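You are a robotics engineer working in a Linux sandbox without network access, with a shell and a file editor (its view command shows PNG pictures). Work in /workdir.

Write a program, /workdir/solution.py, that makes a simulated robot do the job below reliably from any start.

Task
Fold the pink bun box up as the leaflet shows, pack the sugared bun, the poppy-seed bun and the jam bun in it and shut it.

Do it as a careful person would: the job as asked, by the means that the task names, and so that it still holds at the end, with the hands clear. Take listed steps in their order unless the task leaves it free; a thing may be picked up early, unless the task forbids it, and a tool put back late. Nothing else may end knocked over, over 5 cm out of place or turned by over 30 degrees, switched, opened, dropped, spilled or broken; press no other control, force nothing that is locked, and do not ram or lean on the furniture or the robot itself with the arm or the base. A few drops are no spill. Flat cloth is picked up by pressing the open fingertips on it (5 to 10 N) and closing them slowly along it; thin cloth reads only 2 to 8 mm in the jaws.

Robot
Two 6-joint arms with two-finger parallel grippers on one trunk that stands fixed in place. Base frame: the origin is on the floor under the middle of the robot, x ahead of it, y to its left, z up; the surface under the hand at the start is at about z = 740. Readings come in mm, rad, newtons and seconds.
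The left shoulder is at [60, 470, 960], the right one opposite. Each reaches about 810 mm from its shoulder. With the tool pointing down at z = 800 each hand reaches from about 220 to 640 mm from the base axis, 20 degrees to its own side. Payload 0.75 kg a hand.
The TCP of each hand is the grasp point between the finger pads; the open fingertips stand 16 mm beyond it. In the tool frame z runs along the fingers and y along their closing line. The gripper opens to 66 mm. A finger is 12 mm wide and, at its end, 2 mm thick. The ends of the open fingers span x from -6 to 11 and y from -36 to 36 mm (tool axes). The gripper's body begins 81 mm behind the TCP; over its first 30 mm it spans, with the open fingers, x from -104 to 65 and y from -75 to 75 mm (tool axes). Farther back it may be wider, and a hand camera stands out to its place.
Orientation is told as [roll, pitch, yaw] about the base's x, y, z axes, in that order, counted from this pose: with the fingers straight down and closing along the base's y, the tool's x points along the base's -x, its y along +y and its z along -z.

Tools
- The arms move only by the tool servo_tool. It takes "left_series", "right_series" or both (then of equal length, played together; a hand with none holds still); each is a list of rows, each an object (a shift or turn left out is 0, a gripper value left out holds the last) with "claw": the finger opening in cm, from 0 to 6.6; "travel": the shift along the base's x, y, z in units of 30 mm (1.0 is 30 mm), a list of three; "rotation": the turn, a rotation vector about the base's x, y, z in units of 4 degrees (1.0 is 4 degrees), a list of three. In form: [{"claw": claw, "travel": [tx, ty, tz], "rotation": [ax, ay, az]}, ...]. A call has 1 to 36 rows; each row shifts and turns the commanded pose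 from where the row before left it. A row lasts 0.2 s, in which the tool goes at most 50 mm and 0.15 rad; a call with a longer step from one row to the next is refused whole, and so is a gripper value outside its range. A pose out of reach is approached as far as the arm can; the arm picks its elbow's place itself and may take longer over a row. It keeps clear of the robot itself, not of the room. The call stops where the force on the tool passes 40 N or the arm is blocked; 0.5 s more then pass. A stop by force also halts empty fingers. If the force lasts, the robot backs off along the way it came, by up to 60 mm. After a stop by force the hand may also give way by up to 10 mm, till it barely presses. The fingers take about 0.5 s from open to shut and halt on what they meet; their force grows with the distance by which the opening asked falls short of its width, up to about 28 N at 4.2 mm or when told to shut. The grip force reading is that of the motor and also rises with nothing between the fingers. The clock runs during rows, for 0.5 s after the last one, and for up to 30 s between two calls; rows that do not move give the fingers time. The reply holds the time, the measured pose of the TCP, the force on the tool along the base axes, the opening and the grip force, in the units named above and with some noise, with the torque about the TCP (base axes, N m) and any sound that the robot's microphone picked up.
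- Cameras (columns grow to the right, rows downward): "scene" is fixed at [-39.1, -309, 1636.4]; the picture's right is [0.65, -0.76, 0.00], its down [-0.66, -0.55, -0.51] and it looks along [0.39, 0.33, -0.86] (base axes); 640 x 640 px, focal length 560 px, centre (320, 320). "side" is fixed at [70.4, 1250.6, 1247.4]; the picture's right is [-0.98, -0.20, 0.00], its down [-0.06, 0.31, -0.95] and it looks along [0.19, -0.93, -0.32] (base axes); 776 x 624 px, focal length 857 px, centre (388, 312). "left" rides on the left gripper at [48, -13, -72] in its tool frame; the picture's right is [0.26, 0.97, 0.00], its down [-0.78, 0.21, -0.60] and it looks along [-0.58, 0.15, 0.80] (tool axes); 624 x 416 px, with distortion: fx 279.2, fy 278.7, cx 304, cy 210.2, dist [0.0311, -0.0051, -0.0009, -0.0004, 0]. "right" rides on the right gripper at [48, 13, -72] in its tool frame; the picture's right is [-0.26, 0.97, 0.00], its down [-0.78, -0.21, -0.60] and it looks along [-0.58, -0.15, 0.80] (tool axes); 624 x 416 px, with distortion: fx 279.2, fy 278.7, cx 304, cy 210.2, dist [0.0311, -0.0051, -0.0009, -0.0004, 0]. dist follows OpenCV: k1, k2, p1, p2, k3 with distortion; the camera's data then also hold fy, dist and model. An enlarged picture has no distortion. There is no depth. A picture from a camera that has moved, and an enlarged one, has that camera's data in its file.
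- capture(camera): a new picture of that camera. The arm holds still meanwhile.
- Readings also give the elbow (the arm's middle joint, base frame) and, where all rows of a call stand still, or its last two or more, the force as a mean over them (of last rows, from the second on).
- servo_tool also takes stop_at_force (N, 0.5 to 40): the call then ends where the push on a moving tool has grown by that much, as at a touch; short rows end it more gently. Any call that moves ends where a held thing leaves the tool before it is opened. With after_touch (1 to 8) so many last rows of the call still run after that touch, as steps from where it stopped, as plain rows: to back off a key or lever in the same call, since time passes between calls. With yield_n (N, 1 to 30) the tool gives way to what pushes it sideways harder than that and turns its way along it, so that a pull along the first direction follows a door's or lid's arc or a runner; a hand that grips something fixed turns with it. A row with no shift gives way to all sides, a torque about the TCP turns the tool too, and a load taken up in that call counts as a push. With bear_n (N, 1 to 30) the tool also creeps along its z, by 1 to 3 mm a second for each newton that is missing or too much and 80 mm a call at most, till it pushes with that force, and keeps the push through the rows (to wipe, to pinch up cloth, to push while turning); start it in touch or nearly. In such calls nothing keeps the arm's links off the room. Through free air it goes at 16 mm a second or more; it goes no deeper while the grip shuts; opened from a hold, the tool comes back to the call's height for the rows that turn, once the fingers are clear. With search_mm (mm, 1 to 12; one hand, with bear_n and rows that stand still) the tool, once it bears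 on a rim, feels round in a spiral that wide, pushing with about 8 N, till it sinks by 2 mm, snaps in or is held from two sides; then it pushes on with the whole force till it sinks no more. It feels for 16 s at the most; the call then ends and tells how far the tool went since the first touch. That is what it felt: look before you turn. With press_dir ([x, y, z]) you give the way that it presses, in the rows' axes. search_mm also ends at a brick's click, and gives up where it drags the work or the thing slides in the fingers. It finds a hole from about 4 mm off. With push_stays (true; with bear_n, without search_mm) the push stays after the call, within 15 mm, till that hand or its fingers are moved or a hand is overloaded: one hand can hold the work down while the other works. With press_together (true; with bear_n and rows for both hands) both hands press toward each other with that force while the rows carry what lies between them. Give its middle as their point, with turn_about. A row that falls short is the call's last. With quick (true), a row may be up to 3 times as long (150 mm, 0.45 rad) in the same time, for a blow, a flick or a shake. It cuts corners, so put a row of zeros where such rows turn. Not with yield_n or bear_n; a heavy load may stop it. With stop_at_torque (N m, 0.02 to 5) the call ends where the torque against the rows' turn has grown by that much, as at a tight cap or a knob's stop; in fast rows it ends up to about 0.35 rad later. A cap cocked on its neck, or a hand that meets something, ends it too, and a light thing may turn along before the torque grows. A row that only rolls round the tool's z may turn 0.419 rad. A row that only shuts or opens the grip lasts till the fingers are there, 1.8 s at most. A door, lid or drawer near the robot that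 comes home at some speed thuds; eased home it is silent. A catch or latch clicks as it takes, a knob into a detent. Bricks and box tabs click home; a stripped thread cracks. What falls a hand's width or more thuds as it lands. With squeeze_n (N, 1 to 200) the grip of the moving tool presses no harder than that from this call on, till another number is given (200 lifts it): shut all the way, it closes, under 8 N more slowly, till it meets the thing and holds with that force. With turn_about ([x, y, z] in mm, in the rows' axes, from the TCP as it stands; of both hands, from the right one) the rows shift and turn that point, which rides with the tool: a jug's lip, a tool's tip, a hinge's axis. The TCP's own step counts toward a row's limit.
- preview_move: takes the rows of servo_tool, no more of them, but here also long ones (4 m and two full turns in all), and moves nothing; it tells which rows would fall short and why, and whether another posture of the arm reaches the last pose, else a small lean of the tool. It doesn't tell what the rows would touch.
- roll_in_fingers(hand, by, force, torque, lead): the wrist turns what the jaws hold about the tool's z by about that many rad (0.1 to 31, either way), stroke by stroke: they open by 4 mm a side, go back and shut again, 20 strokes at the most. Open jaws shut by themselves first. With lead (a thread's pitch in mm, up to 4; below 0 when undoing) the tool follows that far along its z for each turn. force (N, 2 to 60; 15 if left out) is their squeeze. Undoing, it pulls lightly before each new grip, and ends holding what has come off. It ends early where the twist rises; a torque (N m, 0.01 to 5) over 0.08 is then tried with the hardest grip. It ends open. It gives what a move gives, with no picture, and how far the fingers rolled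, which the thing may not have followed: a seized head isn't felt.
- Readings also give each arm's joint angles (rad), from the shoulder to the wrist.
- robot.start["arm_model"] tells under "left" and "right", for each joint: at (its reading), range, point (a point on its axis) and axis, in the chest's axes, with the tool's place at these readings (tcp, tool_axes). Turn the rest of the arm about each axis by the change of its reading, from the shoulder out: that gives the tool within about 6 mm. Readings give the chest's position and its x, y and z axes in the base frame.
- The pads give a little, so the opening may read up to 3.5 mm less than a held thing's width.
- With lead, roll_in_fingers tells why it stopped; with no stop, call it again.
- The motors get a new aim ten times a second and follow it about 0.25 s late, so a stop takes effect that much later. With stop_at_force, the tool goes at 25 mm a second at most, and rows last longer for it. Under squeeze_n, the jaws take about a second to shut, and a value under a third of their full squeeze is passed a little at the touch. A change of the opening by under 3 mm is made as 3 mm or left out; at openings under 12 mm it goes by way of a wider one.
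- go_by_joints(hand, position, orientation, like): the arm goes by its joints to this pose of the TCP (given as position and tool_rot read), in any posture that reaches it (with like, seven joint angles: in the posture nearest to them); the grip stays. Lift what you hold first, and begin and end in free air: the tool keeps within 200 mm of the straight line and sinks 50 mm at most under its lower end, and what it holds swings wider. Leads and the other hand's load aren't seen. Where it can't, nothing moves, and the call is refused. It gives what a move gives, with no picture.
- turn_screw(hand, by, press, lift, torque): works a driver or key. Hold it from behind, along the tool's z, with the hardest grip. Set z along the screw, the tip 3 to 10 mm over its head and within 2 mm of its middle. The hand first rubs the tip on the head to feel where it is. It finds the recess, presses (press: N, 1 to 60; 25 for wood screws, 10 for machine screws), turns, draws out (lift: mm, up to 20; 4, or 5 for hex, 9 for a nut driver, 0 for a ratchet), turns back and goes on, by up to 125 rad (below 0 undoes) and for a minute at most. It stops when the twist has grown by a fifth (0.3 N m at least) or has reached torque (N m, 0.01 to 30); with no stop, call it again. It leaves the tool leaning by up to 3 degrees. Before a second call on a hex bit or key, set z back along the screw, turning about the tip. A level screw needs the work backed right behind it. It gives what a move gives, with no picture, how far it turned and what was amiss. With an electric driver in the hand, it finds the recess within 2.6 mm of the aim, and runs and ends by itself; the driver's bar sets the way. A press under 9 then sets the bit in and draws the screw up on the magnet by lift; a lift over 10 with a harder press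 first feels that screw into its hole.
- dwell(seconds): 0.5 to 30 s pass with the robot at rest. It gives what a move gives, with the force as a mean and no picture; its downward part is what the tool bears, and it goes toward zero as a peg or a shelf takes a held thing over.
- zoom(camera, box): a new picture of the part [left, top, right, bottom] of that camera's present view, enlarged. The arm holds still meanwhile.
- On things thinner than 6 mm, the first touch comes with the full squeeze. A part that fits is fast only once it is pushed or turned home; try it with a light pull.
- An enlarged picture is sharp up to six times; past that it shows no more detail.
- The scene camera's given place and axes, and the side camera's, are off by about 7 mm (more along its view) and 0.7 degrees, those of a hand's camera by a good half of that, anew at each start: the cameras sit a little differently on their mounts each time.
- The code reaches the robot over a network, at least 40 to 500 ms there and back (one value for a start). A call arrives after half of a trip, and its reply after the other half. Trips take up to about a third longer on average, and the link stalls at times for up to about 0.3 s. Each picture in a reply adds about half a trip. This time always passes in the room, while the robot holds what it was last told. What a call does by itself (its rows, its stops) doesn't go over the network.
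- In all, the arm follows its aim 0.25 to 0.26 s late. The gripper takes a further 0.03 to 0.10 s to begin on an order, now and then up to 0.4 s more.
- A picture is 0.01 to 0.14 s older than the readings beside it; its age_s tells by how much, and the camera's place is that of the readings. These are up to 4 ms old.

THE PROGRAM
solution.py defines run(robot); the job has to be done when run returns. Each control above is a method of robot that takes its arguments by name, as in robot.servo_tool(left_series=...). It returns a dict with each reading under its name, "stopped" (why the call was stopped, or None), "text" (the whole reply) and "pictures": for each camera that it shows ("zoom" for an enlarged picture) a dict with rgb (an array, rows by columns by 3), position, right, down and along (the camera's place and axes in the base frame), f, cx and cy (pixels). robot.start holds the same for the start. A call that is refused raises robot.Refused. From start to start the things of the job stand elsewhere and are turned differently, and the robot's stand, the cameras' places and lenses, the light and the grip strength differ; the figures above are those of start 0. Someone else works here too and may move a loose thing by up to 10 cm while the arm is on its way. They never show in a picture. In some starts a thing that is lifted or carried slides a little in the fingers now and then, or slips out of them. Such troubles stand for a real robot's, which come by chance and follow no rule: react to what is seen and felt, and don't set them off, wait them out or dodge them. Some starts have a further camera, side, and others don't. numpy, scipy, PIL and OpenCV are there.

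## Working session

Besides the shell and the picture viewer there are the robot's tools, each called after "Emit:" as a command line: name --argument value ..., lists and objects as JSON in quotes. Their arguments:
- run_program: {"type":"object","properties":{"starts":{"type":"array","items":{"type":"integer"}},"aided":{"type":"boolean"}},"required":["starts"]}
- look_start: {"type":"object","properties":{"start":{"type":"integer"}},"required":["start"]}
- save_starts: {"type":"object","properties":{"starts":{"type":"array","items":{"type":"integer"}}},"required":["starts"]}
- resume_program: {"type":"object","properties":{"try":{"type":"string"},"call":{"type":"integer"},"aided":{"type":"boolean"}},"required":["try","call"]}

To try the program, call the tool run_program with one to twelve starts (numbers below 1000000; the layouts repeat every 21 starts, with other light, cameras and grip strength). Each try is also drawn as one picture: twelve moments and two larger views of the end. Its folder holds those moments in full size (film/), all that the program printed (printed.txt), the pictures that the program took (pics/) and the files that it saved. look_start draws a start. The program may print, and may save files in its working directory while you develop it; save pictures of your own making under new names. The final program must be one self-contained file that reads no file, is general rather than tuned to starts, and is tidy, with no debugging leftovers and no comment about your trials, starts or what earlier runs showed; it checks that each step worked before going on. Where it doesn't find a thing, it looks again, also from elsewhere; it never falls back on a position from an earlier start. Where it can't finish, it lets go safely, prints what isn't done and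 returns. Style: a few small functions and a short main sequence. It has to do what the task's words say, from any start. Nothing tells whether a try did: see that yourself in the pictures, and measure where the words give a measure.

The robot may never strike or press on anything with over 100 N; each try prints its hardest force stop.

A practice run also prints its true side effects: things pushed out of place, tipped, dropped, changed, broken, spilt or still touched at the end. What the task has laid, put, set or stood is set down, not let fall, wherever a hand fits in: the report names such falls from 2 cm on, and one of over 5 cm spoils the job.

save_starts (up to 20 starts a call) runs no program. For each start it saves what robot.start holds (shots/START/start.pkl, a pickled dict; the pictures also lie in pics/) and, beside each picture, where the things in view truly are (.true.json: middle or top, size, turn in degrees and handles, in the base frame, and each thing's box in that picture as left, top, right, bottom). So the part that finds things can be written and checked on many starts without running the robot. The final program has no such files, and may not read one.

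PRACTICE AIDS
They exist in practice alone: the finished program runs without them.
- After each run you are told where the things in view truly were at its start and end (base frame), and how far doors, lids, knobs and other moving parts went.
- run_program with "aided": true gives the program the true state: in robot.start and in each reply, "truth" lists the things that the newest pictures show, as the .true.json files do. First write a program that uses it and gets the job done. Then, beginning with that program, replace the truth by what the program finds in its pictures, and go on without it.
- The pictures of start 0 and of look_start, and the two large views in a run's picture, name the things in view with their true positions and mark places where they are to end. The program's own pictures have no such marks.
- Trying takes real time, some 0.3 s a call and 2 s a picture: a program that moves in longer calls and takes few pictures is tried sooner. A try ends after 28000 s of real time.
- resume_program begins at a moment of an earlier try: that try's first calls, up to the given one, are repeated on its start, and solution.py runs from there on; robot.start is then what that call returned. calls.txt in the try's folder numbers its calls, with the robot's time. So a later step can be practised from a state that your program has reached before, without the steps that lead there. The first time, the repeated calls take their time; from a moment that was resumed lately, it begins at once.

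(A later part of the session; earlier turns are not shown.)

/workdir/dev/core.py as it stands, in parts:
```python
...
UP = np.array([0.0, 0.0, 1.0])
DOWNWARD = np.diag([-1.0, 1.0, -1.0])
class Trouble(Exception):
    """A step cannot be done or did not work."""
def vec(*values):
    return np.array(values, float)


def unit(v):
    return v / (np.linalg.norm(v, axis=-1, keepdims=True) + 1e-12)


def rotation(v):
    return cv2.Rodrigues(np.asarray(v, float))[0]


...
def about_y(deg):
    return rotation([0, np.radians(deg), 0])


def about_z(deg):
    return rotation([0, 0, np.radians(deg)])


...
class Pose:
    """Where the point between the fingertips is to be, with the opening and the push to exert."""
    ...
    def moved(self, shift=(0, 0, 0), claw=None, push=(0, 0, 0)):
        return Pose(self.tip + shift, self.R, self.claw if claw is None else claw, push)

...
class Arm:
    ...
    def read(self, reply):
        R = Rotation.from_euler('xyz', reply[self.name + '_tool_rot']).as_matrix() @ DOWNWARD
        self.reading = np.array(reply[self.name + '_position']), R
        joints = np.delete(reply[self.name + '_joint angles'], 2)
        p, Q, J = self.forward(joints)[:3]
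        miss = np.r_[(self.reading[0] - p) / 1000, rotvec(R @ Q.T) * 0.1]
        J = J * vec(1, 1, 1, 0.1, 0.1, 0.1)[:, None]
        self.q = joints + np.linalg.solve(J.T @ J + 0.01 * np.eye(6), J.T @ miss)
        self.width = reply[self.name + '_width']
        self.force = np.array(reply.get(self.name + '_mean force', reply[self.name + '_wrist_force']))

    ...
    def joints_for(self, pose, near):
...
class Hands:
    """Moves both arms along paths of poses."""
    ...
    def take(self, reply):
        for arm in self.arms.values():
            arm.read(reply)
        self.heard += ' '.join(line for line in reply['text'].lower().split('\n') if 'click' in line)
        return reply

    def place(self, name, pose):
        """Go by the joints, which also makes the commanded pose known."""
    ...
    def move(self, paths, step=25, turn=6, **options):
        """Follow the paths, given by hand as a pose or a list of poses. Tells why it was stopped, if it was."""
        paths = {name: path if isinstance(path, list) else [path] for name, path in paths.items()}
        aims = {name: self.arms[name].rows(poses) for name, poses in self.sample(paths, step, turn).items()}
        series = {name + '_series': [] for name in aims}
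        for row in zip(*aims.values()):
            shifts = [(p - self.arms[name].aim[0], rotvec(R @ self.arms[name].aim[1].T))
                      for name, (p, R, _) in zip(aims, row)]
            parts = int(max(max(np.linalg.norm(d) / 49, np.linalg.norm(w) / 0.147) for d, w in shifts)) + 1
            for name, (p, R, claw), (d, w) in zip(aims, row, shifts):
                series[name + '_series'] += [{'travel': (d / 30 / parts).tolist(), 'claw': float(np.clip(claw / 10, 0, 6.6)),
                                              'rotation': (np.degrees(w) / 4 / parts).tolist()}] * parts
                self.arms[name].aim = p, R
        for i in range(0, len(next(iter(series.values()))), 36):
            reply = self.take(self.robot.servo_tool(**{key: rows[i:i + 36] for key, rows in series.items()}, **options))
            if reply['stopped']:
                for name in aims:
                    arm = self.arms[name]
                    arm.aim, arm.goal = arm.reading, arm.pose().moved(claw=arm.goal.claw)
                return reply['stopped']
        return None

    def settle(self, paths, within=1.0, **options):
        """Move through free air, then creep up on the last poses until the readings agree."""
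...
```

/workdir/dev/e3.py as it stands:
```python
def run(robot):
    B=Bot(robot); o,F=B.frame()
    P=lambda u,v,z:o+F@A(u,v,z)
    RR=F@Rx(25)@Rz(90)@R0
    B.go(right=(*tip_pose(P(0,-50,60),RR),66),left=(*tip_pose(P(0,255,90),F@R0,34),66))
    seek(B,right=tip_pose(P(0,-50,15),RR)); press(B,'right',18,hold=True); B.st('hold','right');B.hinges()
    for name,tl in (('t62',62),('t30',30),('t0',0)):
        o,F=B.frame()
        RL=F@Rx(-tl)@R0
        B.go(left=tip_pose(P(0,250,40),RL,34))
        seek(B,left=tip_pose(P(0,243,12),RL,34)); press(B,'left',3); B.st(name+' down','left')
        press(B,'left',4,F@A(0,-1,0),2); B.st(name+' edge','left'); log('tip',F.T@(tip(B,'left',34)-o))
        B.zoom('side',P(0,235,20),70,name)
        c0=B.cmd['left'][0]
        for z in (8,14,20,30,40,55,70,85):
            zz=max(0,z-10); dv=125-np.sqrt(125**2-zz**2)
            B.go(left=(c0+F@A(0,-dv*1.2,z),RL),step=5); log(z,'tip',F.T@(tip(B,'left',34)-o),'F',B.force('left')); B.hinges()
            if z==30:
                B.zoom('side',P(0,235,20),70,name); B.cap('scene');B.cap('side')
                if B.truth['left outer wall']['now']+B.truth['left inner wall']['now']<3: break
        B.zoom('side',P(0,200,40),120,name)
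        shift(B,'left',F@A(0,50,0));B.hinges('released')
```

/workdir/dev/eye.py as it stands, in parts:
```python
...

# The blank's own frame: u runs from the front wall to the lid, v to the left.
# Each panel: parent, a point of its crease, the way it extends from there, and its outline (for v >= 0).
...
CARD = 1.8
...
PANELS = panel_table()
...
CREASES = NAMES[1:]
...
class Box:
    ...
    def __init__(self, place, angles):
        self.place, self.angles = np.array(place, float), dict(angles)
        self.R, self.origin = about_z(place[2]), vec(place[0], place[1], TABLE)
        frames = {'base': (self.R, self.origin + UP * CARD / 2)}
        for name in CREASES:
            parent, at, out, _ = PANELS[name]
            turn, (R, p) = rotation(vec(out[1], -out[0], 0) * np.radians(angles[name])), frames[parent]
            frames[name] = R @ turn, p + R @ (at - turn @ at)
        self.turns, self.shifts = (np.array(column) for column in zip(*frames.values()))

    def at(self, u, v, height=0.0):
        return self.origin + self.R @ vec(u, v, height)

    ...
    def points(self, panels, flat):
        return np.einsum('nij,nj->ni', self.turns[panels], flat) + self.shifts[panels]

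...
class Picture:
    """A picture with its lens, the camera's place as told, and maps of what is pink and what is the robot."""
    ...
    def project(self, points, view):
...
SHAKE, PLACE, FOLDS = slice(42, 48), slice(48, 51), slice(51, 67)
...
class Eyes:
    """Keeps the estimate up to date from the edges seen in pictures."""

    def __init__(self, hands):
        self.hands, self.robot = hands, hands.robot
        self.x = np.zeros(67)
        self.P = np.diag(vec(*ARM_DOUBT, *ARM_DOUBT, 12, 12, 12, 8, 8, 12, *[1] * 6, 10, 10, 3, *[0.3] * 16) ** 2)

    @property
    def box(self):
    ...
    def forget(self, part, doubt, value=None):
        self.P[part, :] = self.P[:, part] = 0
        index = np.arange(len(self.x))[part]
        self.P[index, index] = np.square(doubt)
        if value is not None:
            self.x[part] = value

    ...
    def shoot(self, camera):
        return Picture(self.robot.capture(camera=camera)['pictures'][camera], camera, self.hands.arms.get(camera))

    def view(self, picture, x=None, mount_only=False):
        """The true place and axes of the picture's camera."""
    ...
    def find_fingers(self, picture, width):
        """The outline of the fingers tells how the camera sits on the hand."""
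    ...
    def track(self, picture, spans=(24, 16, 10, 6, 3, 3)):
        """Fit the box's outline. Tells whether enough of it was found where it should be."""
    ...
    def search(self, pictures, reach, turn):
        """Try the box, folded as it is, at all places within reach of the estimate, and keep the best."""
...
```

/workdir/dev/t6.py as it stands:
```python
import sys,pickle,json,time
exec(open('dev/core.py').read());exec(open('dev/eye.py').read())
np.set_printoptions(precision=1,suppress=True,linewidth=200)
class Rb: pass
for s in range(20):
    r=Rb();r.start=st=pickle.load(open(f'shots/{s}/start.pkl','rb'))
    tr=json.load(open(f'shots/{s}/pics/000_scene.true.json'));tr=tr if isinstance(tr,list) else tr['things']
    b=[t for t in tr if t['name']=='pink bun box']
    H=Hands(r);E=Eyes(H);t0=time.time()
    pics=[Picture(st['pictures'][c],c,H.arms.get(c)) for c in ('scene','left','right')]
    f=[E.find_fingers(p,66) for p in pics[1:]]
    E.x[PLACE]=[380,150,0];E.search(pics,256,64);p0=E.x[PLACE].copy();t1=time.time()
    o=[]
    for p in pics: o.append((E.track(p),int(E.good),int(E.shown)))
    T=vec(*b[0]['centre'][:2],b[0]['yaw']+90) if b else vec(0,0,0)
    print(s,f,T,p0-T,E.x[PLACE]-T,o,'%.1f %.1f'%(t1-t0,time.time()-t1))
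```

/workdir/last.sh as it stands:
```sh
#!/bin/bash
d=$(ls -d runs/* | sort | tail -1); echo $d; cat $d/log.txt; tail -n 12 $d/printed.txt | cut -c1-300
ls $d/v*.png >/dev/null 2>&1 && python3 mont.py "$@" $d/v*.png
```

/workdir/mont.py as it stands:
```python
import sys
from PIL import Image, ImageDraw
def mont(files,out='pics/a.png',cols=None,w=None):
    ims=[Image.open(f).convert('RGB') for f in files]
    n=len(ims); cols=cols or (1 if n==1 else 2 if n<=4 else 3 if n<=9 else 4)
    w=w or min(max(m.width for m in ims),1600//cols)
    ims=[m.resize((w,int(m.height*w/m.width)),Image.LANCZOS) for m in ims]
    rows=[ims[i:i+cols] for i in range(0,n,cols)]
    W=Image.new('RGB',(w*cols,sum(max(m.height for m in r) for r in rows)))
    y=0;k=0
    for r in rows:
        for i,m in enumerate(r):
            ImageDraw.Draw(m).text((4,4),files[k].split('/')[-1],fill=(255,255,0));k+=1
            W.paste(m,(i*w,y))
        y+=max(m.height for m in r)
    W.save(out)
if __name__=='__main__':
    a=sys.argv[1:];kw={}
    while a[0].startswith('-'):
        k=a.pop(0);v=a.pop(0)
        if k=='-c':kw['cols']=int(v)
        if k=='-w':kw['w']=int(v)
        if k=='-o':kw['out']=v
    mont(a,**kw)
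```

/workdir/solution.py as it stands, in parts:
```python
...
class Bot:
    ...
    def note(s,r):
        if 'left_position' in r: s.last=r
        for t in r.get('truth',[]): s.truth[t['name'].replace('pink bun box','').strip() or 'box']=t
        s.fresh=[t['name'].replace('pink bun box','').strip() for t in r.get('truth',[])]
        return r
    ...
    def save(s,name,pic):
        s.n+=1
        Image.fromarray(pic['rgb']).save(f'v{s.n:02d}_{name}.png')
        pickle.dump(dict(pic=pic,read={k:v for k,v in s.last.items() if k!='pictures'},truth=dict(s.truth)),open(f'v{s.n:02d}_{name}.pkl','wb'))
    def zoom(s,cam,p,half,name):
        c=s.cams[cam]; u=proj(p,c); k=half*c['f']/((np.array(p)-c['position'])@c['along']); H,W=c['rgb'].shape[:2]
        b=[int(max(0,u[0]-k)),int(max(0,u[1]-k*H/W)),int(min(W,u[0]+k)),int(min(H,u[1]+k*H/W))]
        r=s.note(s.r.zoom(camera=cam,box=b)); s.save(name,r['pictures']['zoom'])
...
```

```bash
cd /workdir && sed -i 's/np.radians(angles\[name\])/np.radians(self.angles[name])/' dev/eye.py && python3 dev/t6.py
```

```text
0 [True, True] [282. 162. -14.] [-2.  4.  2.] [ 9.1  1.2 -0.4] [(True, 258, 303), (True, 190, 190), (True, 38, 38)] 1.5 0.3
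1 [True, True] [366. 112.  21.] [ -6. -22.   1.] [-0.8 -4.4  0.3] [(True, 326, 326), (True, 247, 247), (True, 78, 79)] 1.5 0.3
2 [True, True] [312.  71.  27.] [ 16. -13.  -1.] [ 6.4 -3.8 -0. ] [(True, 370, 370), (True, 253, 253), (True, 41, 41)] 1.4 0.3
3 [True, True] [382. 265.   3.] [-10.  -7.  -1.] [ 2.2  1.7 -0.1] [(True, 413, 413), (True, 254, 254), (True, 55, 56)] 1.4 0.3
4 [True, True] [336.  70. -39.] [8. 0. 1.] [1.2 0.1 0.2] [(True, 397, 413), (True, 267, 268), (True, 101, 108)] 1.5 0.3
5 [True, True] [301. 163. -27.] [-1. -5. -1.] [-2.8 -3.8 -0.1] [(True, 285, 345), (True, 237, 237), (True, 60, 60)] 1.4 0.3
6 [True, True] [376.  36. -13.] [20. 18.  3.] [3.4 0.9 1. ] [(True, 343, 358), (True, 238, 238), (True, 42, 42)] 1.4 0.3
7 [True, True] [310.  30. -17.] [18.  0.  3.] [ 1.1 -4.8  0.1] [(True, 332, 385), (True, 252, 252), (True, 74, 106)] 1.4 0.3
8 [True, True] [264. 301.  19.] [-28. -15.  -5.] [ 3.1 -2.8 -0.9] [(False, 194, 398), (True, 226, 226), (True, 92, 93)] 1.5 0.3
9 [True, True] [327. 121. -32.] [13.  5. -2.] [-2.3 -1.3 -0. ] [(True, 284, 324), (True, 217, 218), (True, 61, 61)] 1.5 0.3
10 [True, True] [320. 189. -22.] [-8.  1.  2.] [-3.  -0.4 -0.2] [(True, 401, 401), (True, 288, 289), (True, 43, 43)] 1.5 0.3
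11 [True, True] [328. 246.  -9.] [-12. -20.   1.] [-2.  -5.9  0.3] [(True, 404, 406), (True, 224, 225), (False, 1, 0)] 1.5 0.2
12 [True, True] [281.  60.  34.] [-5.  2.  0.] [-5.7 -3.6  0.4] [(True, 309, 318), (True, 224, 224), (True, 34, 34)] 1.5 0.3
13 [True, True] [340.  68.  15.] [  0. -14.   1.] [-1.2 -2.9  0.2] [(True, 315, 317), (True, 207, 207), (True, 79, 80)] 1.5 0.3
14 [True, True] [319.  96.   8.] [13.  2.  2.] [ 8.4 -2.1  0.7] [(True, 387, 387), (True, 240, 240), (False, 25, 25)] 1.5 0.3
15 [True, True] [352. 149.  24.] [ -4. -15.   0.] [-1.4 -2.3 -0.5] [(True, 395, 396), (True, 244, 244), (True, 46, 46)] 1.5 0.3
16 [True, True] [273. 157.  16.] [-1. -3. -2.] [ 6.4  1.8 -4.6] [(False, 213, 376), (True, 223, 225), (False, 1, 69)] 1.4 0.3
17 [True, True] [292. 184.  18.] [ -4. -10.   0.] [ 4.7  0.2 -0.8] [(False, 199, 337), (True, 241, 242), (True, 91, 92)] 1.5 0.3
18 [True, True] [386. 114. -33.] [2. 0. 3.] [-0.3 -5.2  0.7] [(True, 367, 368), (True, 215, 215), (True, 108, 113)] 1.5 0.3
19 [True, True] [432. 194.  12.] [12.  0.  2.] [-0.1 -1.7  0.5] [(True, 411, 412), (True, 322, 322), (False, 1, 0)] 1.4 0.2
```

```bash
cd /workdir && cat > dev/dbg.py <<'E'


# ---------------------------------------------------------------- dev only
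import pickle, time
from PIL import Image
np.set_printoptions(precision=1, suppress=True, linewidth=220)
LOG = open('log.txt', 'w')
def log(*a): print(*a, file=LOG, flush=True)
SHORT = {'front wall': 'front', 'back wall': 'back', 'tuck flap': 'tuck'}
class Spy:
    """Wraps the robot, keeps the truth."""
    def __init__(s, robot):
        s._r = robot; s.start = robot.start; s.Refused = robot.Refused; s.truth = {}; s.n = 0; s.calls = 0; s.t = 0; s.fresh = []; s.note(robot.start)
    def note(s, r):
        s.t = r.get('time', s.t)
        if 'truth' in r: s.fresh = []
        for t in r.get('truth', []):
            k = t['name'].replace('pink bun box', '').strip() or 'box'
            k = SHORT.get(k, k).replace('outer wall', 'outer').replace('wall top', 'top').replace('inner wall', 'inner').replace('lid wing', 'wing')
            s.truth[k] = t; s.fresh.append(k)
        for l in r.get('text', '').split('\n'):
            if any(w in l.lower() for w in ('sound', 'heard', 'click', 'thud', 'microph')): log('  SOUND', s.t, l[:200])
        if r.get('stopped'): log('  STOP', s.t, str(r['stopped'])[:150])
        if 'left_position' in r: s.last = r
        return r
    def __getattr__(s, k):
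        def f(**kw):
            s.calls += 1
            return s.note(getattr(s._r, k)(**kw))
        return f
    def folds(s):
        b = s.truth.get('box')
        if not b: return ''
        ab = lambda k: ''.join(w[0] for w in k.split()) if ' ' in k else k
        return f"{b['centre']} {b['yaw'] + 90:.0f} t{b['tilt']} " + ' '.join(f"{ab(k)}{'' if k in s.fresh else '?'}={s.truth[k]['now']:.0f}" for k in CREASES if k in s.truth and abs(s.truth[k]['now']) > 0.6)
    def save(s, name, rgb):
        s.n += 1; Image.fromarray(rgb).save(f'v{s.n:02d}_{name}.png')
    def snap(s, name, p=None, half=200, cam='side'):
        c = s.start['pictures'].get(cam) if 'pictures' in s.start else None
        if c is None:
            if not hasattr(s, '_' + cam) or callable(getattr(s, '_' + cam)): s.__dict__['_' + cam] = s.capture(camera=cam)['pictures'][cam]
            c = s.__dict__['_' + cam]
        d = np.array(p) - c['position']; z = d @ c['along']; k = half * c['f'] / z; Hh, W = c['rgb'].shape[:2]
        u, v = c['cx'] + c['f'] * (d @ c['right']) / z, c['cy'] + c['f'] * (d @ c['down']) / z
        b = [int(max(0, u - k)), int(max(0, v - k * .75)), int(min(W, u + k)), int(min(Hh, v + k * .75))]
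        s.save(name, s.zoom(camera=cam, box=b)['pictures']['zoom']['rgb'])
def overlay(E, pic):
    im = pic.rgb.copy(); box = E.box; view = E.view(pic)
    for i, (_, _, _, o) in enumerate(PANELS.values()):
        P = box.points(np.full(len(o), i), np.c_[o, np.zeros(len(o))])
        if ((P - view[0]) @ view[1][:, 2]).min() > 20: cv2.polylines(im, [np.round(pic.project(P, view) * 8).astype(np.int32)], True, (0, 255, 255), 1, cv2.LINE_AA, 3)
    return im
def st(H, E, tag, *hs):
    b = E.box; out = []
    for h in hs:
        a = H.arms[h]; p = a.pose()
        out.append(f"{h[0]} tip{(p.tip - b.origin) @ b.R} off{(p.tip - a.goal.tip) @ b.R} F{a.force @ b.R} w{a.width}")
    log(f'{tag} t={H.robot.t:.0f}', *out, '|', H.robot.folds())
E
cat > dev/x0.py <<'E'


def aim(fingers, closing):
    """The tool's axes for fingers that point one way and close along another."""
    z = unit(np.array(fingers, float))
    y = unit(closing - z * (closing @ z))
    return np.array([np.cross(y, z), y, z]).T


def survey(H, E):
    """Look at the flat blank from several sides with each hand, to learn where the hands truly are."""
    for k, (u, v, height, swing, lean) in enumerate(((-90, 0, 170, 0, 10), (-40, 90, 110, -50, 0), (-60, -60, 90, 40, 25),
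                                                    (-110, 20, 60, 0, 0), (60, 40, 130, -15, -15))):
        for name, arm in H.arms.items():
            box = E.box
            spot = box.at(u, v * arm.side, height)
            for back in range(0, 400, 20):
                out = unit((spot - arm.shoulder) * [1, 1, 0])
                R = rotation(np.cross(out, UP) * np.radians(lean + min(back / 4, 20))) @ about_z(swing * arm.side * 0.7 - 25 * arm.side) @ DOWNWARD
                pose = Pose(spot - out * back, R, 66)
                try:
                    arm.joints_for(pose.moved(out * 15), arm.q)
                    break
                except Trouble:
                    pass
            other = 'left' if name == 'right' else 'right'
            if name == 'left' or True:
                paths = {name: pose}
                yield name, pose


def start_up(robot):
    robot = Spy(robot); H = Hands(robot); E = Eyes(H)
    pics = [Picture(robot.start['pictures'][c], c, H.arms.get(c)) for c in ('left', 'right', 'scene')]
    for p in pics[:2]: E.find_fingers(p, 66)
    E.x[PLACE] = [380, 150, 0]; E.search(pics, 256, 64)
    for p in pics: E.track(p)
    park = {n: Pose(vec(300, 330 * a.side, 960), DOWNWARD, 66) for n, a in H.arms.items()}
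    for n in park: H.place(n, park[n])
    views = list(survey(H, E))
    for n in ('left', 'right'):
        for name, pose in views:
            if name != n: continue
            H.move({n: pose}, step=45, turn=8)
            x0 = H.arms[n].pose().tip - E.box.origin
            pic = E.shoot(n); ok = E.track(pic)
            log('cal', n, ok, E.good, E.shown, H.arms[n].pose().tip - E.box.origin - x0, 'off', H.arms[n].pose().tip - pose.tip)
        H.move({n: park[n]}, step=45, turn=8)
    log('box', E.box.place, robot.folds())
    return robot, H, E, park
E
cat > dev/e6.py <<'E'
def run(robot):
    robot, H, E, park = start_up(robot); b = E.box; L = H.arms['left']
    U, V = b.R[:, 0], b.R[:, 1]
    def pinch(ang, v=55, w=66, push=0, lift=0):
        R = rotation(V * np.radians(ang))
        inner = b.at(-50, v, CARD + lift)
        return Pose(inner + R @ (-U * w / 2), R @ aim(-UP, U), w, -UP * push)
    H.settle({'left': [pinch(-1.3, lift=60), pinch(-1.3, lift=8)]}); st(H, E, 'above', 'left')
    robot.save('h', overlay(E, E.shoot('left')))
    H.move({'left': pinch(-1.3, push=4)}, step=2); st(H, E, 'down', 'left')
    robot.save('h', overlay(E, E.shoot('left')))
    robot.capture(camera='scene')
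    H.take(robot.servo_tool(left_series=[{'claw': 0}] * 6, squeeze_n=2)); st(H, E, 'shut', 'left')
    w = L.width
    for a in (3, 8, 15, 25, 35):
        p = pinch(a, w=w, push=4); p.claw = 0; L.goal.claw = 0
        H.move({'left': p}, step=2, turn=1.5); st(H, E, f'a{a}', 'left')
        if a in (8, 35): robot.snap('s', b.at(-70, 55, 30), 110)
    robot.save('h', overlay(E, E.shoot('left')));robot.capture(camera='scene')
    H.take(robot.servo_tool(left_series=[{'claw': 6.6}] * 4, squeeze_n=200)); L.goal.claw = 66; st(H, E, 'open', 'left')
    H.move({'left': L.goal.moved(UP * 60)}); st(H, E, 'up', 'left')
    H.take(robot.dwell(seconds=5)); st(H, E, 'wait', 'left')
    robot.snap('s', b.at(-70, 55, 30), 110)
E
cat > mk.sh <<'E'
#!/bin/bash
cat dev/core.py dev/eye.py dev/dbg.py "$@" > solution.py && python3 -m py_compile solution.py
E
chmod +x mk.sh; ./mk.sh dev/x0.py dev/e6.py
```

```text
(no output)
```

Emit:
run_program --starts '[14]' --aided true

```text
start 14: the program ran to its end; ended at 71 s after 47 calls; force stops 0; side effects: none; picture: runs/009_start14/film.png
truly, at the start (base frame, mm): pink bun box middle [319.0, 96.0, 741.0], turned -82.0 degrees; sugared bun middle [524.0, -184.0, 762.0], turned 21.0 degrees; pink bun box inside top [323.0, 96.0, 742.0], turned -82.0 degrees; poppy-seed bun middle [554.0, -263.0, 762.0], turned 91.0 degrees; jam bun middle [584.0, -342.0, 762.0], turned 161.0 degrees; pink bun box back wall middle [402.0, 108.0, 741.0], turned to -0.0 degrees (shut 90.0, open 0.0); bun platter middle [554.0, -263.0, 745.0], turned -159.0 degrees; pink bun box front wall middle [235.0, 84.0, 741.0], turned to 0.0 degrees (shut 90.0, open 0.0); pink bun box left outer wall middle [299.0, 232.0, 741.0],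 turned to -0.0 degrees (shut 90.0, open 0.0); pink bun box left back ear middle [383.0, 233.0, 741.0], turned to 0.0 degrees (shut 90.0, open 0.0); pink bun box right outer wall middle [338.0, -40.0, 741.0], turned to -0.0 degrees (shut 90.0, open 0.0); pink bun box right back ear middle [418.0, -18.0, 741.0], turned to 0.0 degrees (shut 90.0, open 0.0); pink bun box lid middle [485.0, 119.0, 741.0], turned to -0.0 degrees (shut 90.0, open 0.0); pink bun box left front ear middle [219.0, 210.0, 741.0], turned to -0.0 degrees (shut 90.0, open 0.0); pink bun box left wall top middle [295.0, 264.0, 741.0], turned to 0.0 degrees (shut 90.0, open 0.0); pink bun box right front ear middle [254.0, -41.0, 741.0], turned to -0.0 degrees (shut 90.0, open 0.0)
truly, at the end (base frame, mm): pink bun box middle [319.0, 96.0, 741.0], turned -82.0 degrees; sugared bun middle [524.0, -184.0, 762.0], turned 21.0 degrees; pink bun box inside top [323.0, 96.0, 742.0], turned -82.0 degrees; poppy-seed bun middle [554.0, -263.0, 762.0], turned 91.0 degrees; jam bun middle [584.0, -342.0, 762.0], turned 161.0 degrees; pink bun box front wall middle [235.0, 84.0, 741.0], turned to 0.0 degrees (shut 90.0, open 0.0); pink bun box left front ear middle [219.0, 210.0, 741.0], turned to -0.0 degrees (shut 90.0, open 0.0); pink bun box left outer wall middle [299.0, 232.0, 741.0], turned to -0.0 degrees (shut 90.0, open 0.0); pink bun box left wall top middle [295.0, 264.0, 741.0], turned to 0.0 degrees (shut 90.0, open 0.0); pink bun box back wall middle [402.0, 108.0, 741.0], turned to -0.0 degrees (shut 90.0, open 0.0); pink bun box left back ear middle [383.0, 233.0, 741.0], turned to 0.0 degrees (shut 90.0, open 0.0); pink bun box left inner wall middle [290.0, 297.0, 741.0], turned to 0.0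 degrees (shut 90.0, open 0.0); pink bun box right front ear middle [254.0, -41.0, 741.0], turned to -0.0 degrees (shut 90.0, open 0.0); pink bun box right outer wall middle [338.0, -40.0, 741.0], turned to -0.0 degrees (shut 90.0, open 0.0); pink bun box lid middle [485.0, 119.0, 741.0], turned to -0.0 degrees (shut 90.0, open 0.0); pink bun box right back ear middle [418.0, -18.0, 741.0], turned to 0.0 degrees (shut 90.0, open 0.0)
truly, parts that move: pink bun box back wall turns from 90 (shut) to 0 (open) degrees: -0 at the start, -0 to -0 on the way, -0 at the end; pink bun box front wall turns from 90 (shut) to 0 (open) degrees: 0 at the start, 0 to 0 on the way, 0 at the end; pink bun box left outer wall turns from 90 (shut) to 0 (open) degrees: -0 at the start, -0 to -0 on the way, -0 at the end; pink bun box left back ear turns from 90 (shut) to 0 (open) degrees: 0 at the start, 0 to 0 on the way, 0 at the end; pink bun box right outer wall turns from 90 (shut) to 0 (open) degrees: -0 at the start, -0 to -0 on the way, -0 at the end; pink bun box right back ear turns from 90 (shut) to 0 (open) degrees: 0 at the start, 0 to 0 on the way, 0 at the end; pink bun box lid turns from 90 (shut) to 0 (open) degrees: -0 at the start, -0 to -0 on the way, -0 at the end; pink bun box left front ear turns from 90 (shut) to 0 (open) degrees: -0 at the start, -0 to -0 on the way, -0 at the end
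```

```bash
cd /workdir && ./last.sh
```

```text
runs/009_start14
cal left True 228 228 [ 4.4  1.1 -0.9] off [-0.7  4.  -1.6]
cal left True 221 221 [-0.5 -0.7  0.4] off [-0.8 -0.1 -1.2]
cal left True 215 216 [-0.   0.9 -0.5] off [ 0.6 -1.5 -1.1]
cal left True 188 208 [0.5 0.4 0.6] off [ 0.2 -0.4 -0.2]
cal left True 145 147 [-0.1  0.3  0.1] off [1.3 1.1 1.2]
cal right True 242 242 [ 0.6  8.6 -0.3] off [ 0.4  9.8 -2. ]
cal right True 214 214 [-1.   0.9 -0.1] off [ 1.8  0.5 -1.6]
cal right True 211 213 [-0.5 -0.5  0.1] off [-1.2 -0.7 -0.9]
cal right True 235 235 [0.2 0.  0.3] off [-0.8 -1.9 -3.5]
cal right True 150 151 [-0.1  0.2  0. ] off [ 4.7 -0.7 -1.1]
box [320.6  95.7   8.4] [319.0, 96.0, 741.0] 8 t0 
above t=41 l tip[-81.6  55.6  56. ] off[ 1.4  0.6 47. ] F[-0.4  4.5  1.5] w66.0 | [319.0, 96.0, 741.0] 8 t0 
down t=42 l tip[-81.5  55.4  56. ] off[ 1.5  0.4 55. ] F[-0.9  3.9  0.9] w66.0 | [319.0, 96.0, 741.0] 8 t0 
shut t=48 l tip[-81.4  53.9  55.8] off[ 1.6 -1.1 54.8] F[-0.8  3.3  0.7] w0.6 | [319.0, 96.0, 741.0] 8 t0 
a3 t=52 l tip[-51.2  55.   54.4] off[-0.9  0.  52.5] F[-0.1  1.3 -0.1] w0.6 | [319.0, 96.0, 741.0] 8 t0 
a8 t=54 l tip[-51.5  55.1  54. ] off[-1.2  0.1 52.1] F[-2.   2.1  0.2] w0.6 | [319.0, 96.0, 741.0] 8 t0 
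a15 t=56 l tip[-51.9  55.   53.6] off[-1.6 -0.  51.8] F[-2.5  3.  -0.1] w0.6 | [319.0, 96.0, 741.0] 8 t0 
a25 t=59 l tip[-51.5  55.3  53.7] off[-1.2  0.3 51.8] F[-1.2  3.5  0.1] w0.6 | [319.0, 96.0, 741.0] 8 t0 
a35 t=61 l tip[-51.3  54.5  54.8] off[-1.1 -0.5 52.8] F[-3.7  4.2  0.4] w0.6 | [319.0, 96.0, 741.0] 8 t0 
open t=64 l tip[-51.2  54.4  54.8] off[-1.  -0.6 52.8] F[0.1 0.1 0.1] w66.0 | [319.0, 96.0, 741.0] 8 t0 
up t=66 l tip[-48.6  50.  114.2] off[ 1.7 -5.  52.3] F[ 1.2 -3.2 -1.8] w66.0 | [319.0, 96.0, 741.0] 8 t0 
wait t=71 l tip[-48.6  50.2 114.5] off[ 1.7 -4.8 52.5] F[ 1.7 -2.9 -0.8] w66.0 | [319.0, 96.0, 741.0] 8 t0 
```

```bash
cd /workdir && sed -n 24,32p runs/009_start14/calls.txt | cut -c1-250; python3 - <<'E'
import pickle
st=pickle.load(open('shots/14/start.pkl','rb'))
for j in st['arm_model']['left']['joints'] if 'joints' in st['arm_model']['left'] else [st['arm_model']['left']]: print(j)
E
```

```text
24 34.3 s servo_tool
25 37.9 s servo_tool
26 38.7 s servo_tool
27 39.5 s servo_tool
28 40.2 s servo_tool
29 41.0 s servo_tool
30 41.0 s capture
31 42.0 s servo_tool
32 42.1 s capture
{'at': [0.92136, 0.36547, 0.0, 1.2425, 0.00122, 1.55683, 0.91717], 'range': [[-3.05433, 3.05433], [-1.81514, 1.22173], [0.0, 0.0], [0.03491, 3.10669], [-3.05433, 3.05433], [-1.8326, 2.19911], [-3.05433, 3.05433]], 'point': [[60.0, 470.0, -48.1], [60.0, 470.0, 0.0], [60.0, 470.0, 0.0], [158.5, 340.3, 258.9], [279.4, 181.1, 251.4], [339.8, 101.6, 247.7], [338.2, 103.4, 143.0]], 'axis': [[0.0, 0.0, -1.0], [0.7964, 0.6048, 0.0], [0.0, 0.0, 0.0], [0.7964, 0.6048, 0.0], [-0.6044, 0.7958, 0.0373], [0.7964, 0.6048, -0.0013], [0.0151, -0.0178, 0.9997]], 'slides': [False, False, False, False, False, False, False], 'tcp': [336.9, 105.1, 48.0], 'tool_axes': [[-0.9999, 0.0032, 0.0143],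 [0.0034, 0.9998, 0.0177], [-0.0143, 0.0178, -0.9997]]}
```

View /workdir/pics/a.png

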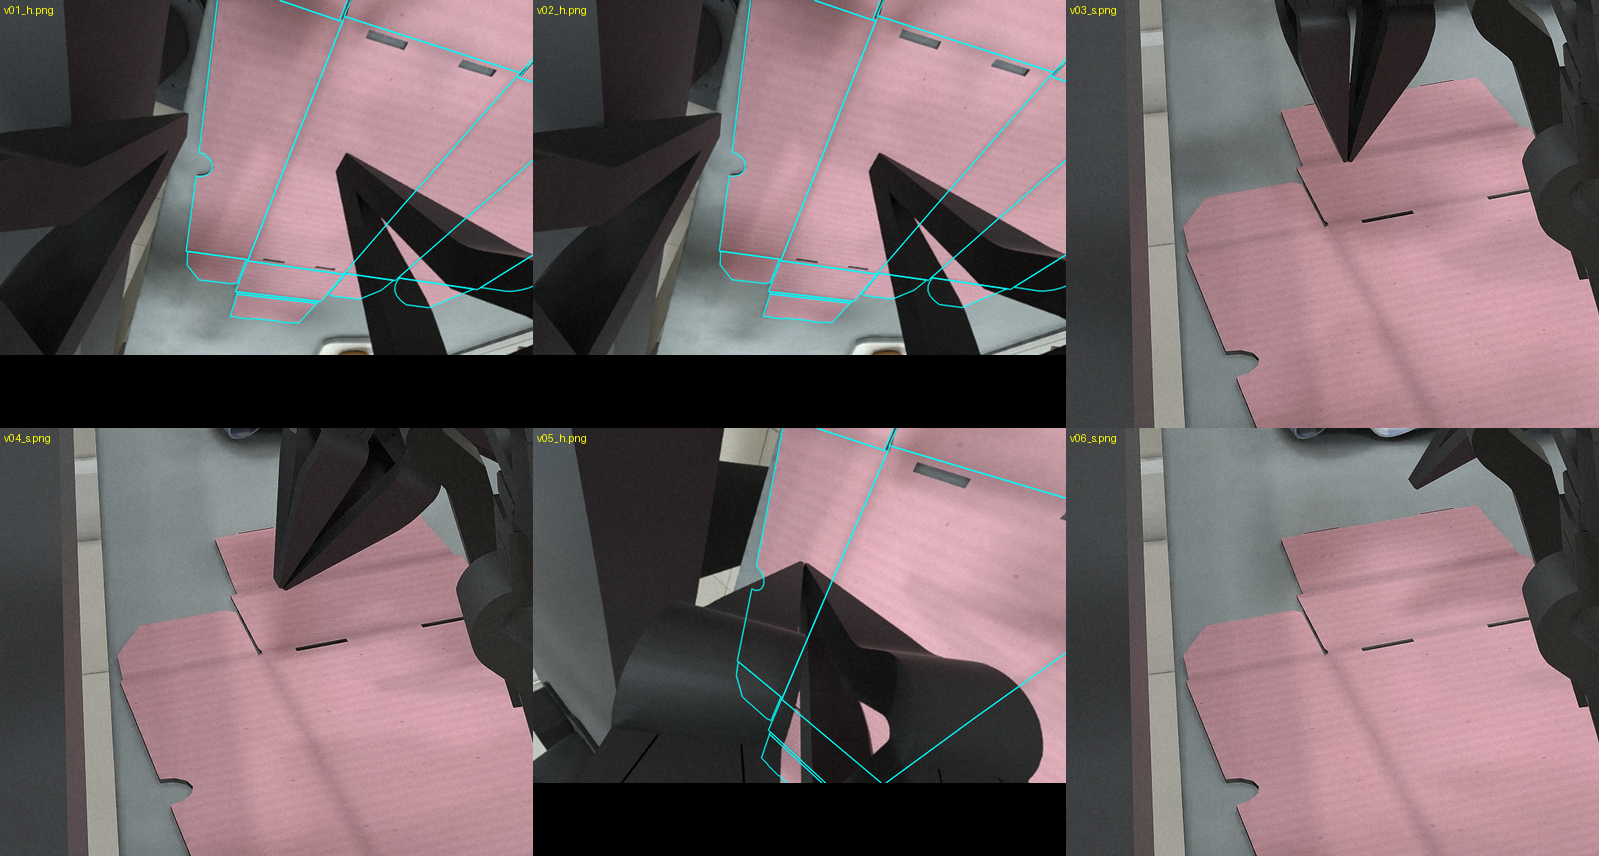

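```bash
cd /workdir && python3 - <<'E'
s=open('dev/dbg.py').read()
s=s.replace("""            if any(w in l.lower() for w in ('sound', 'heard', 'click', 'thud', 'microph')): log('  SOUND', s.t, l[:200])""",
"""            if l.strip() and not l.startswith(('left_', 'right_', 'time', 'chest', 'truth', '[', '{')) and not any(w in l for w in QUIET): log('  TEXT', s.t, l[:300])""")
s=s.replace("SHORT =","QUIET = ('.png',)\nSHORT =")
open('dev/dbg.py','w').write(s)
E
cat > dev/e7.py <<'E'
def run(robot):
    robot = Spy(robot); H = Hands(robot)
    b = Box([319,96,8], dict.fromkeys(CREASES,0)); U, V = b.R[:, 0], b.R[:, 1]
    H.place('right', Pose(vec(300,-330,960),DOWNWARD,66))
    H.place('left', Pose(vec(300,330,960),DOWNWARD,66))
    for sgn,u in ((1,-83),(-1,-83),(1,-30)):
        R=aim(-UP,U*sgn)
        H.place('left', Pose(vec(300,330,900),R,66))
        H.move({'left':[Pose(b.at(u,55,80),R,66),Pose(b.at(u,55,15),R,66)]}); log(sgn,u,H.arms['left'].pose().tip-H.arms['left'].goal.tip)
        robot.snap('s', b.at(-70, 55, 130), 400)
        H.move({'left':Pose(b.at(u,55,120),R,66)})
    log(robot.last['text'])
E
./mk.sh dev/x0.py dev/e7.py
```

```text
(no output)
```

Emit:
run_program --starts '[14]'

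```text
start 14: the program ran to its end; ended at 27 s after 14 calls; force stops 0; side effects: none; picture: runs/010_start14/film.png
truly, at the start (base frame, mm): pink bun box middle [319.0, 96.0, 741.0], turned -82.0 degrees; sugared bun middle [524.0, -184.0, 762.0], turned 21.0 degrees; pink bun box inside top [323.0, 96.0, 742.0], turned -82.0 degrees; poppy-seed bun middle [554.0, -263.0, 762.0], turned 91.0 degrees; jam bun middle [584.0, -342.0, 762.0], turned 161.0 degrees; pink bun box back wall middle [402.0, 108.0, 741.0], turned to -0.0 degrees (shut 90.0, open 0.0); bun platter middle [554.0, -263.0, 745.0], turned -159.0 degrees; pink bun box front wall middle [235.0, 84.0, 741.0], turned to 0.0 degrees (shut 90.0, open 0.0); pink bun box left outer wall middle [299.0, 232.0, 741.0], turned to -0.0 degrees (shut 90.0, open 0.0); pink bun box left back ear middle [383.0, 233.0, 741.0], turned to 0.0 degrees (shut 90.0, open 0.0); pink bun box right outer wall middle [338.0, -40.0, 741.0], turned to -0.0 degrees (shut 90.0, open 0.0); pink bun box right back ear middle [418.0, -18.0, 741.0], turned to 0.0 degrees (shut 90.0, open 0.0); pink bun box lid middle [485.0, 119.0, 741.0], turned to -0.0 degrees (shut 90.0, open 0.0); pink bun box left front ear middle [219.0, 210.0, 741.0], turned to -0.0 degrees (shut 90.0, open 0.0); pink bun box left wall top middle [295.0, 264.0, 741.0], turned to 0.0 degrees (shut 90.0, open 0.0); pink bun box right front ear middle [254.0, -41.0, 741.0], turned to -0.0 degrees (shut 90.0, open 0.0)
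truly, at the end (base frame, mm): pink bun box middle [319.0, 96.0, 741.0], turned -82.0 degrees; sugared bun middle [524.0, -184.0, 762.0], turned 21.0 degrees; pink bun box inside top [323.0, 96.0, 742.0], turned -82.0 degrees; poppy-seed bun middle [554.0, -263.0, 762.0], turned 91.0 degrees; jam bun middle [584.0, -342.0, 762.0], turned 161.0 degrees; pink bun box front wall middle [235.0, 84.0, 741.0], turned to 0.0 degrees (shut 90.0, open 0.0); pink bun box left outer wall middle [299.0, 232.0, 741.0], turned to -0.0 degrees (shut 90.0, open 0.0); pink bun box left front ear middle [219.0, 210.0, 741.0], turned to -0.0 degrees (shut 90.0, open 0.0); pink bun box left wall top middle [295.0, 264.0, 741.0], turned to 0.0 degrees (shut 90.0, open 0.0); pink bun box back wall middle [402.0, 108.0, 741.0], turned to -0.0 degrees (shut 90.0, open 0.0); pink bun box left back ear middle [383.0, 233.0, 741.0], turned to 0.0 degrees (shut 90.0, open 0.0); pink bun box left inner wall middle [290.0, 297.0, 741.0], turned to 0.0 degrees (shut 90.0, open 0.0); pink bun box right front ear middle [254.0, -41.0, 741.0], turned to -0.0 degrees (shut 90.0, open 0.0); pink bun box right outer wall middle [338.0, -40.0, 741.0], turned to -0.0 degrees (shut 90.0, open 0.0); pink bun box lid middle [485.0, 119.0, 741.0], turned to -0.0 degrees (shut 90.0, open 0.0); pink bun box left lid wing middle [469.0, 239.0, 741.0], turned to 0.0 degrees (shut 90.0, open 0.0)
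truly, parts that move: pink bun box back wall turns from 90 (shut) to 0 (open) degrees: -0 at the start, -0 to -0 on the way, -0 at the end; pink bun box front wall turns from 90 (shut) to 0 (open) degrees: 0 at the start, 0 to 0 on the way, 0 at the end; pink bun box left outer wall turns from 90 (shut) to 0 (open) degrees: -0 at the start, -0 to -0 on the way, -0 at the end; pink bun box left back ear turns from 90 (shut) to 0 (open) degrees: 0 at the start, 0 to 0 on the way, 0 at the end; pink bun box right outer wall turns from 90 (shut) to 0 (open) degrees: -0 at the start, -0 to -0 on the way, -0 at the end; pink bun box right back ear turns from 90 (shut) to 0 (open) degrees: 0 at the start, 0 to 0 on the way, 0 at the end; pink bun box lid turns from 90 (shut) to 0 (open) degrees: -0 at the start, -0 to -0 on the way, -0 at the end; pink bun box left front ear turns from 90 (shut) to 0 (open) degrees: -0 at the start, -0 to -0 on the way, -0 at the end
```

```bash
cd /workdir && ./last.sh -c 3
```

```text
runs/010_start14
  TEXT 7.7 left hand out of reach, approached as far as the arm can: row 11 (row 11: the arm would meet the robot's body; short by 22.0 mm and 0.0 rad)
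  TEXT 7.7 left joints allow a turn about the tool's z of: [2.618, 0.0]
1 -83 [ 0.3  0.2 42.8]
  TEXT 7.7 1.46 times; it has an f, cx and cy of its own
  TEXT 9.9 left joints allow a turn about the tool's z of: [2.618, -3.316]
  TEXT 15.3 left hand out of reach, approached as far as the arm can: row 11 (row 11: the arm would meet the robot's body; short by 23.0 mm and 0.0 rad)
  TEXT 15.3 left joints allow a turn about the tool's z of: [0.175, 0.0]
-1 -83 [ 0.8 -1.1 44.5]
  TEXT 15.3 1.46 times; it has an f, cx and cy of its own
  TEXT 17.7 left joints allow a turn about the tool's z of: [5.76, -0.175]
  TEXT 24.5 left joints allow a turn about the tool's z of: [2.618, -3.491]
1 -30 [-1.4  1.4 -0.9]
  TEXT 24.5 1.46 times; it has an f, cx and cy of its own
  TEXT 26.8 left joints allow a turn about the tool's z of: [2.618, -3.491]
time: 26.8
left_position: [284.1, 141.9, 874.8]
left_tool_rot: [0.003, -0.002, -1.429]
left_wrist_force: [2.0, -2.9, -1.0]
left_ft_torque: [0.1, -0.01, -0.04]
left_width: 66.0
left_grip_force: 0.1
left_joint angles: [0.974, 0.284, 0.0, 1.836, -0.003, 1.019, -0.456]
left_elbow: [138.9, 353.0, 1231.1]
right_position: [305.0, -329.7, 975.3]
right_tool_rot: [-0.004, 0.002, 0.005]
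right_wrist_force: [1.3, 1.4, -0.9]
right_ft_torque: [0.0, 0.04, 0.06]
right_width: 66.0
right_grip_force: 0.1
right_joint angles: [0.522, -0.206, 0.0, 2.084, -0.002, 1.269, 0.517]
right_elbow: [57.0, -470.9, 1266.1]
left joints allow a turn about the tool's z of: [2.618, -3.491]
chest position: [0.0, -0.1, 959.9]
chest axes: [[1.0, 0.0, 0.0], [0.0, 1.0, 0.0], [0.0, 0.0, 1.0]]
```

View /workdir/pics/a.png

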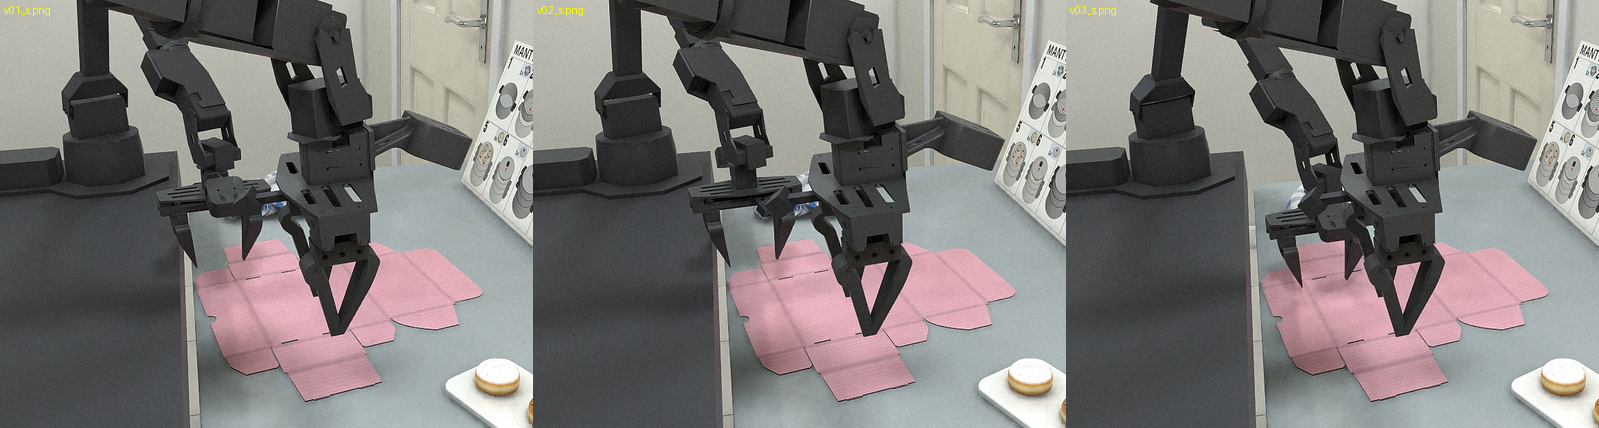

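```bash
cd /workdir && python3 - <<'E'
s=open('dev/dbg.py').read()
s=s.replace("QUIET = ('.png',)","QUIET = ('.png', 'joints allow', 'of its own')")
open('dev/dbg.py','w').write(s)
s=open('dev/core.py').read()
s=s.replace("""            if reply['stopped']:
                for name in aims:
                    arm = self.arms[name]
                    arm.aim, arm.goal = arm.reading, arm.pose().moved(claw=arm.goal.claw)
                return reply['stopped']
""","""            if 'out of reach' in reply['text']:
                raise Trouble('an arm cannot go where it has to')
            if reply['stopped']:
                for name in aims:
                    arm = self.arms[name]
                    arm.aim, arm.goal = arm.reading, arm.pose().moved(claw=arm.goal.claw)
                return reply['stopped']
""")
open('dev/core.py','w').write(s)
s=open('dev/x0.py').read()
s=s.replace("            log('cal'","            if not ok: log('cal'")
s+='''

def drag(H, E, name, place, u=0, v=50, push=5):
    b = E.box; to = Box(place, b.angles)
    g = lambda b, h, p=0: Pose(b.at(u, v, CARD + h), aim(-UP, b.R[:, 1]), 66, -UP * p)
    H.settle({name: [g(b, 60), g(b, 6)]})
    H.move({name: g(b, 0, push)}, step=3); st(H, E, 'press', name)
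    H.move({name: [g(Box(b.place + (to.place - b.place) * k / 6, b.angles), 0, push) for k in range(1, 7)]}, step=8, turn=2); st(H, E, 'dragged', name)
    H.move({name: [g(to, 10), g(to, 110)]})
    E.forget(PLACE, vec(6, 6, 3), place); log(E.track(E.shoot(name)), E.box.place, H.robot.folds())
'''
open('dev/x0.py','w').write(s)
s=open('dev/e6.py').read()
s=s.replace("robot, H, E, park = start_up(robot); b = E.box;","robot, H, E, park = start_up(robot); drag(H, E, 'left', (375, 110, 0)); b = E.box;")
s+='''
    for R in (aim(-UP, vec(1,0,0)), DOWNWARD, aim(-UP, vec(0,-1,0)), about_y(-30) @ DOWNWARD):
        H.place('left', Pose(vec(330, 300, 900), R, 66))
        for z in (760, 800, 830):
            r = robot._r.preview_move(left_series=[{'travel': [0, 0, (z - 900) / 30]}] + [{'travel': [-1, 0, 0]}] * 9)
            log(z, r['text'][:260].replace('\\n', ' '))
'''
open('dev/e6.py','w').write(s)
E
./mk.sh dev/x0.py dev/e6.py
```

```text
(no output)
```

Emit:
run_program --starts '[14]' --aided true

```text
start 14: the program ran to its end; ended at 92 s after 66 calls; force stops 0; side effects: none; picture: runs/011_start14/film.png
truly, at the start (base frame, mm): pink bun box middle [319.0, 96.0, 741.0], turned -82.0 degrees; sugared bun middle [524.0, -184.0, 762.0], turned 21.0 degrees; pink bun box inside top [323.0, 96.0, 742.0], turned -82.0 degrees; poppy-seed bun middle [554.0, -263.0, 762.0], turned 91.0 degrees; jam bun middle [584.0, -342.0, 762.0], turned 161.0 degrees; pink bun box back wall middle [402.0, 108.0, 741.0], turned to -0.0 degrees (shut 90.0, open 0.0); bun platter middle [554.0, -263.0, 745.0], turned -159.0 degrees; pink bun box front wall middle [235.0, 84.0, 741.0], turned to 0.0 degrees (shut 90.0, open 0.0); pink bun box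 left outer wall middle [299.0, 232.0, 741.0], turned to -0.0 degrees (shut 90.0, open 0.0); pink bun box left back ear middle [383.0, 233.0, 741.0], turned to 0.0 degrees (shut 90.0, open 0.0); pink bun box right outer wall middle [338.0, -40.0, 741.0], turned to -0.0 degrees (shut 90.0, open 0.0); pink bun box right back ear middle [418.0, -18.0, 741.0], turned to 0.0 degrees (shut 90.0, open 0.0); pink bun box lid middle [485.0, 119.0, 741.0], turned to -0.0 degrees (shut 90.0, open 0.0); pink bun box left front ear middle [219.0, 210.0, 741.0], turned to -0.0 degrees (shut 90.0, open 0.0); pink bun box left wall top middle [295.0, 264.0, 741.0], turned to 0.0 degrees (shut 90.0, open 0.0); pink bun box right front ear middle [254.0, -41.0, 741.0], turned to -0.0 degrees (shut 90.0, open 0.0)
truly, at the end (base frame, mm): pink bun box middle [364.0, 102.0, 741.0], turned -85.0 degrees; sugared bun middle [524.0, -184.0, 762.0], turned 21.0 degrees; pink bun box inside top [368.0, 102.0, 742.0], turned -85.0 degrees; poppy-seed bun middle [554.0, -263.0, 762.0], turned 91.0 degrees; jam bun middle [584.0, -342.0, 762.0], turned 161.0 degrees; pink bun box left inner wall middle [347.0, 304.0, 741.0], turned to -0.0 degrees (shut 90.0, open 0.0); pink bun box left wall top middle [350.0, 272.0, 741.0], turned to -0.0 degrees (shut 90.0, open 0.0); pink bun box left outer wall middle [352.0, 239.0, 741.0], turned to 0.0 degrees (shut 90.0, open 0.0); pink bun box left front ear middle [271.0, 222.0, 741.0], turned to 0.0 degrees (shut 90.0, open 0.0); pink bun box left back ear middle [436.0, 235.0, 741.0], turned to 0.0 degrees (shut 90.0, open 0.0); pink bun box left lid wing middle [522.0, 236.0, 741.0], turned to 0.0 degrees (shut 90.0, open 0.0); pink bun box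 front wall middle [280.0, 95.0, 741.0], turned to 0.1 degrees (shut 90.0, open 0.0); checked towel middle [369.0, 522.0, 760.0], its own corners [[339.0, 591.0, 741.0], [463.0, 541.0, 741.0], [485.0, 447.0, 741.0], [266.0, 502.0, 742.0]], 22% lying open; pink bun box back wall middle [448.0, 109.0, 741.0], turned to -0.1 degrees (shut 90.0, open 0.0); pink bun box lid middle [531.0, 116.0, 741.0], turned to 0.0 degrees (shut 90.0, open 0.0); pink bun box right inner wall middle [381.0, -100.0, 741.0], turned to 0.0 degrees (shut 90.0, open 0.0)
truly, parts that move: pink bun box back wall turns from 90 (shut) to 0 (open) degrees: -0 at the start, -0.1 to -0 on the way, -0.1 at the end; pink bun box front wall turns from 90 (shut) to 0 (open) degrees: 0 at the start, 0 to 4.5 on the way, 0.1 at the end; pink bun box left outer wall turns from 90 (shut) to 0 (open) degrees: -0 at the start, -0 to -0 on the way, 0 at the end; pink bun box left back ear turns from 90 (shut) to 0 (open) degrees: 0 at the start, 0 to 0 on the way, 0 at the end; pink bun box right outer wall turns from 90 (shut) to 0 (open) degrees: -0 at the start, -0 to -0 on the way, 0 at the end; pink bun box right back ear turns from 90 (shut) to 0 (open) degrees: 0 at the start, 0 to 0 on the way, 0 at the end; pink bun box lid turns from 90 (shut) to 0 (open) degrees: -0 at the start, -0 to -0 on the way, 0 at the end; pink bun box left front ear turns from 90 (shut) to 0 (open) degrees: -0 at the start, -0 to -0 on the way, 0 at the end
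```

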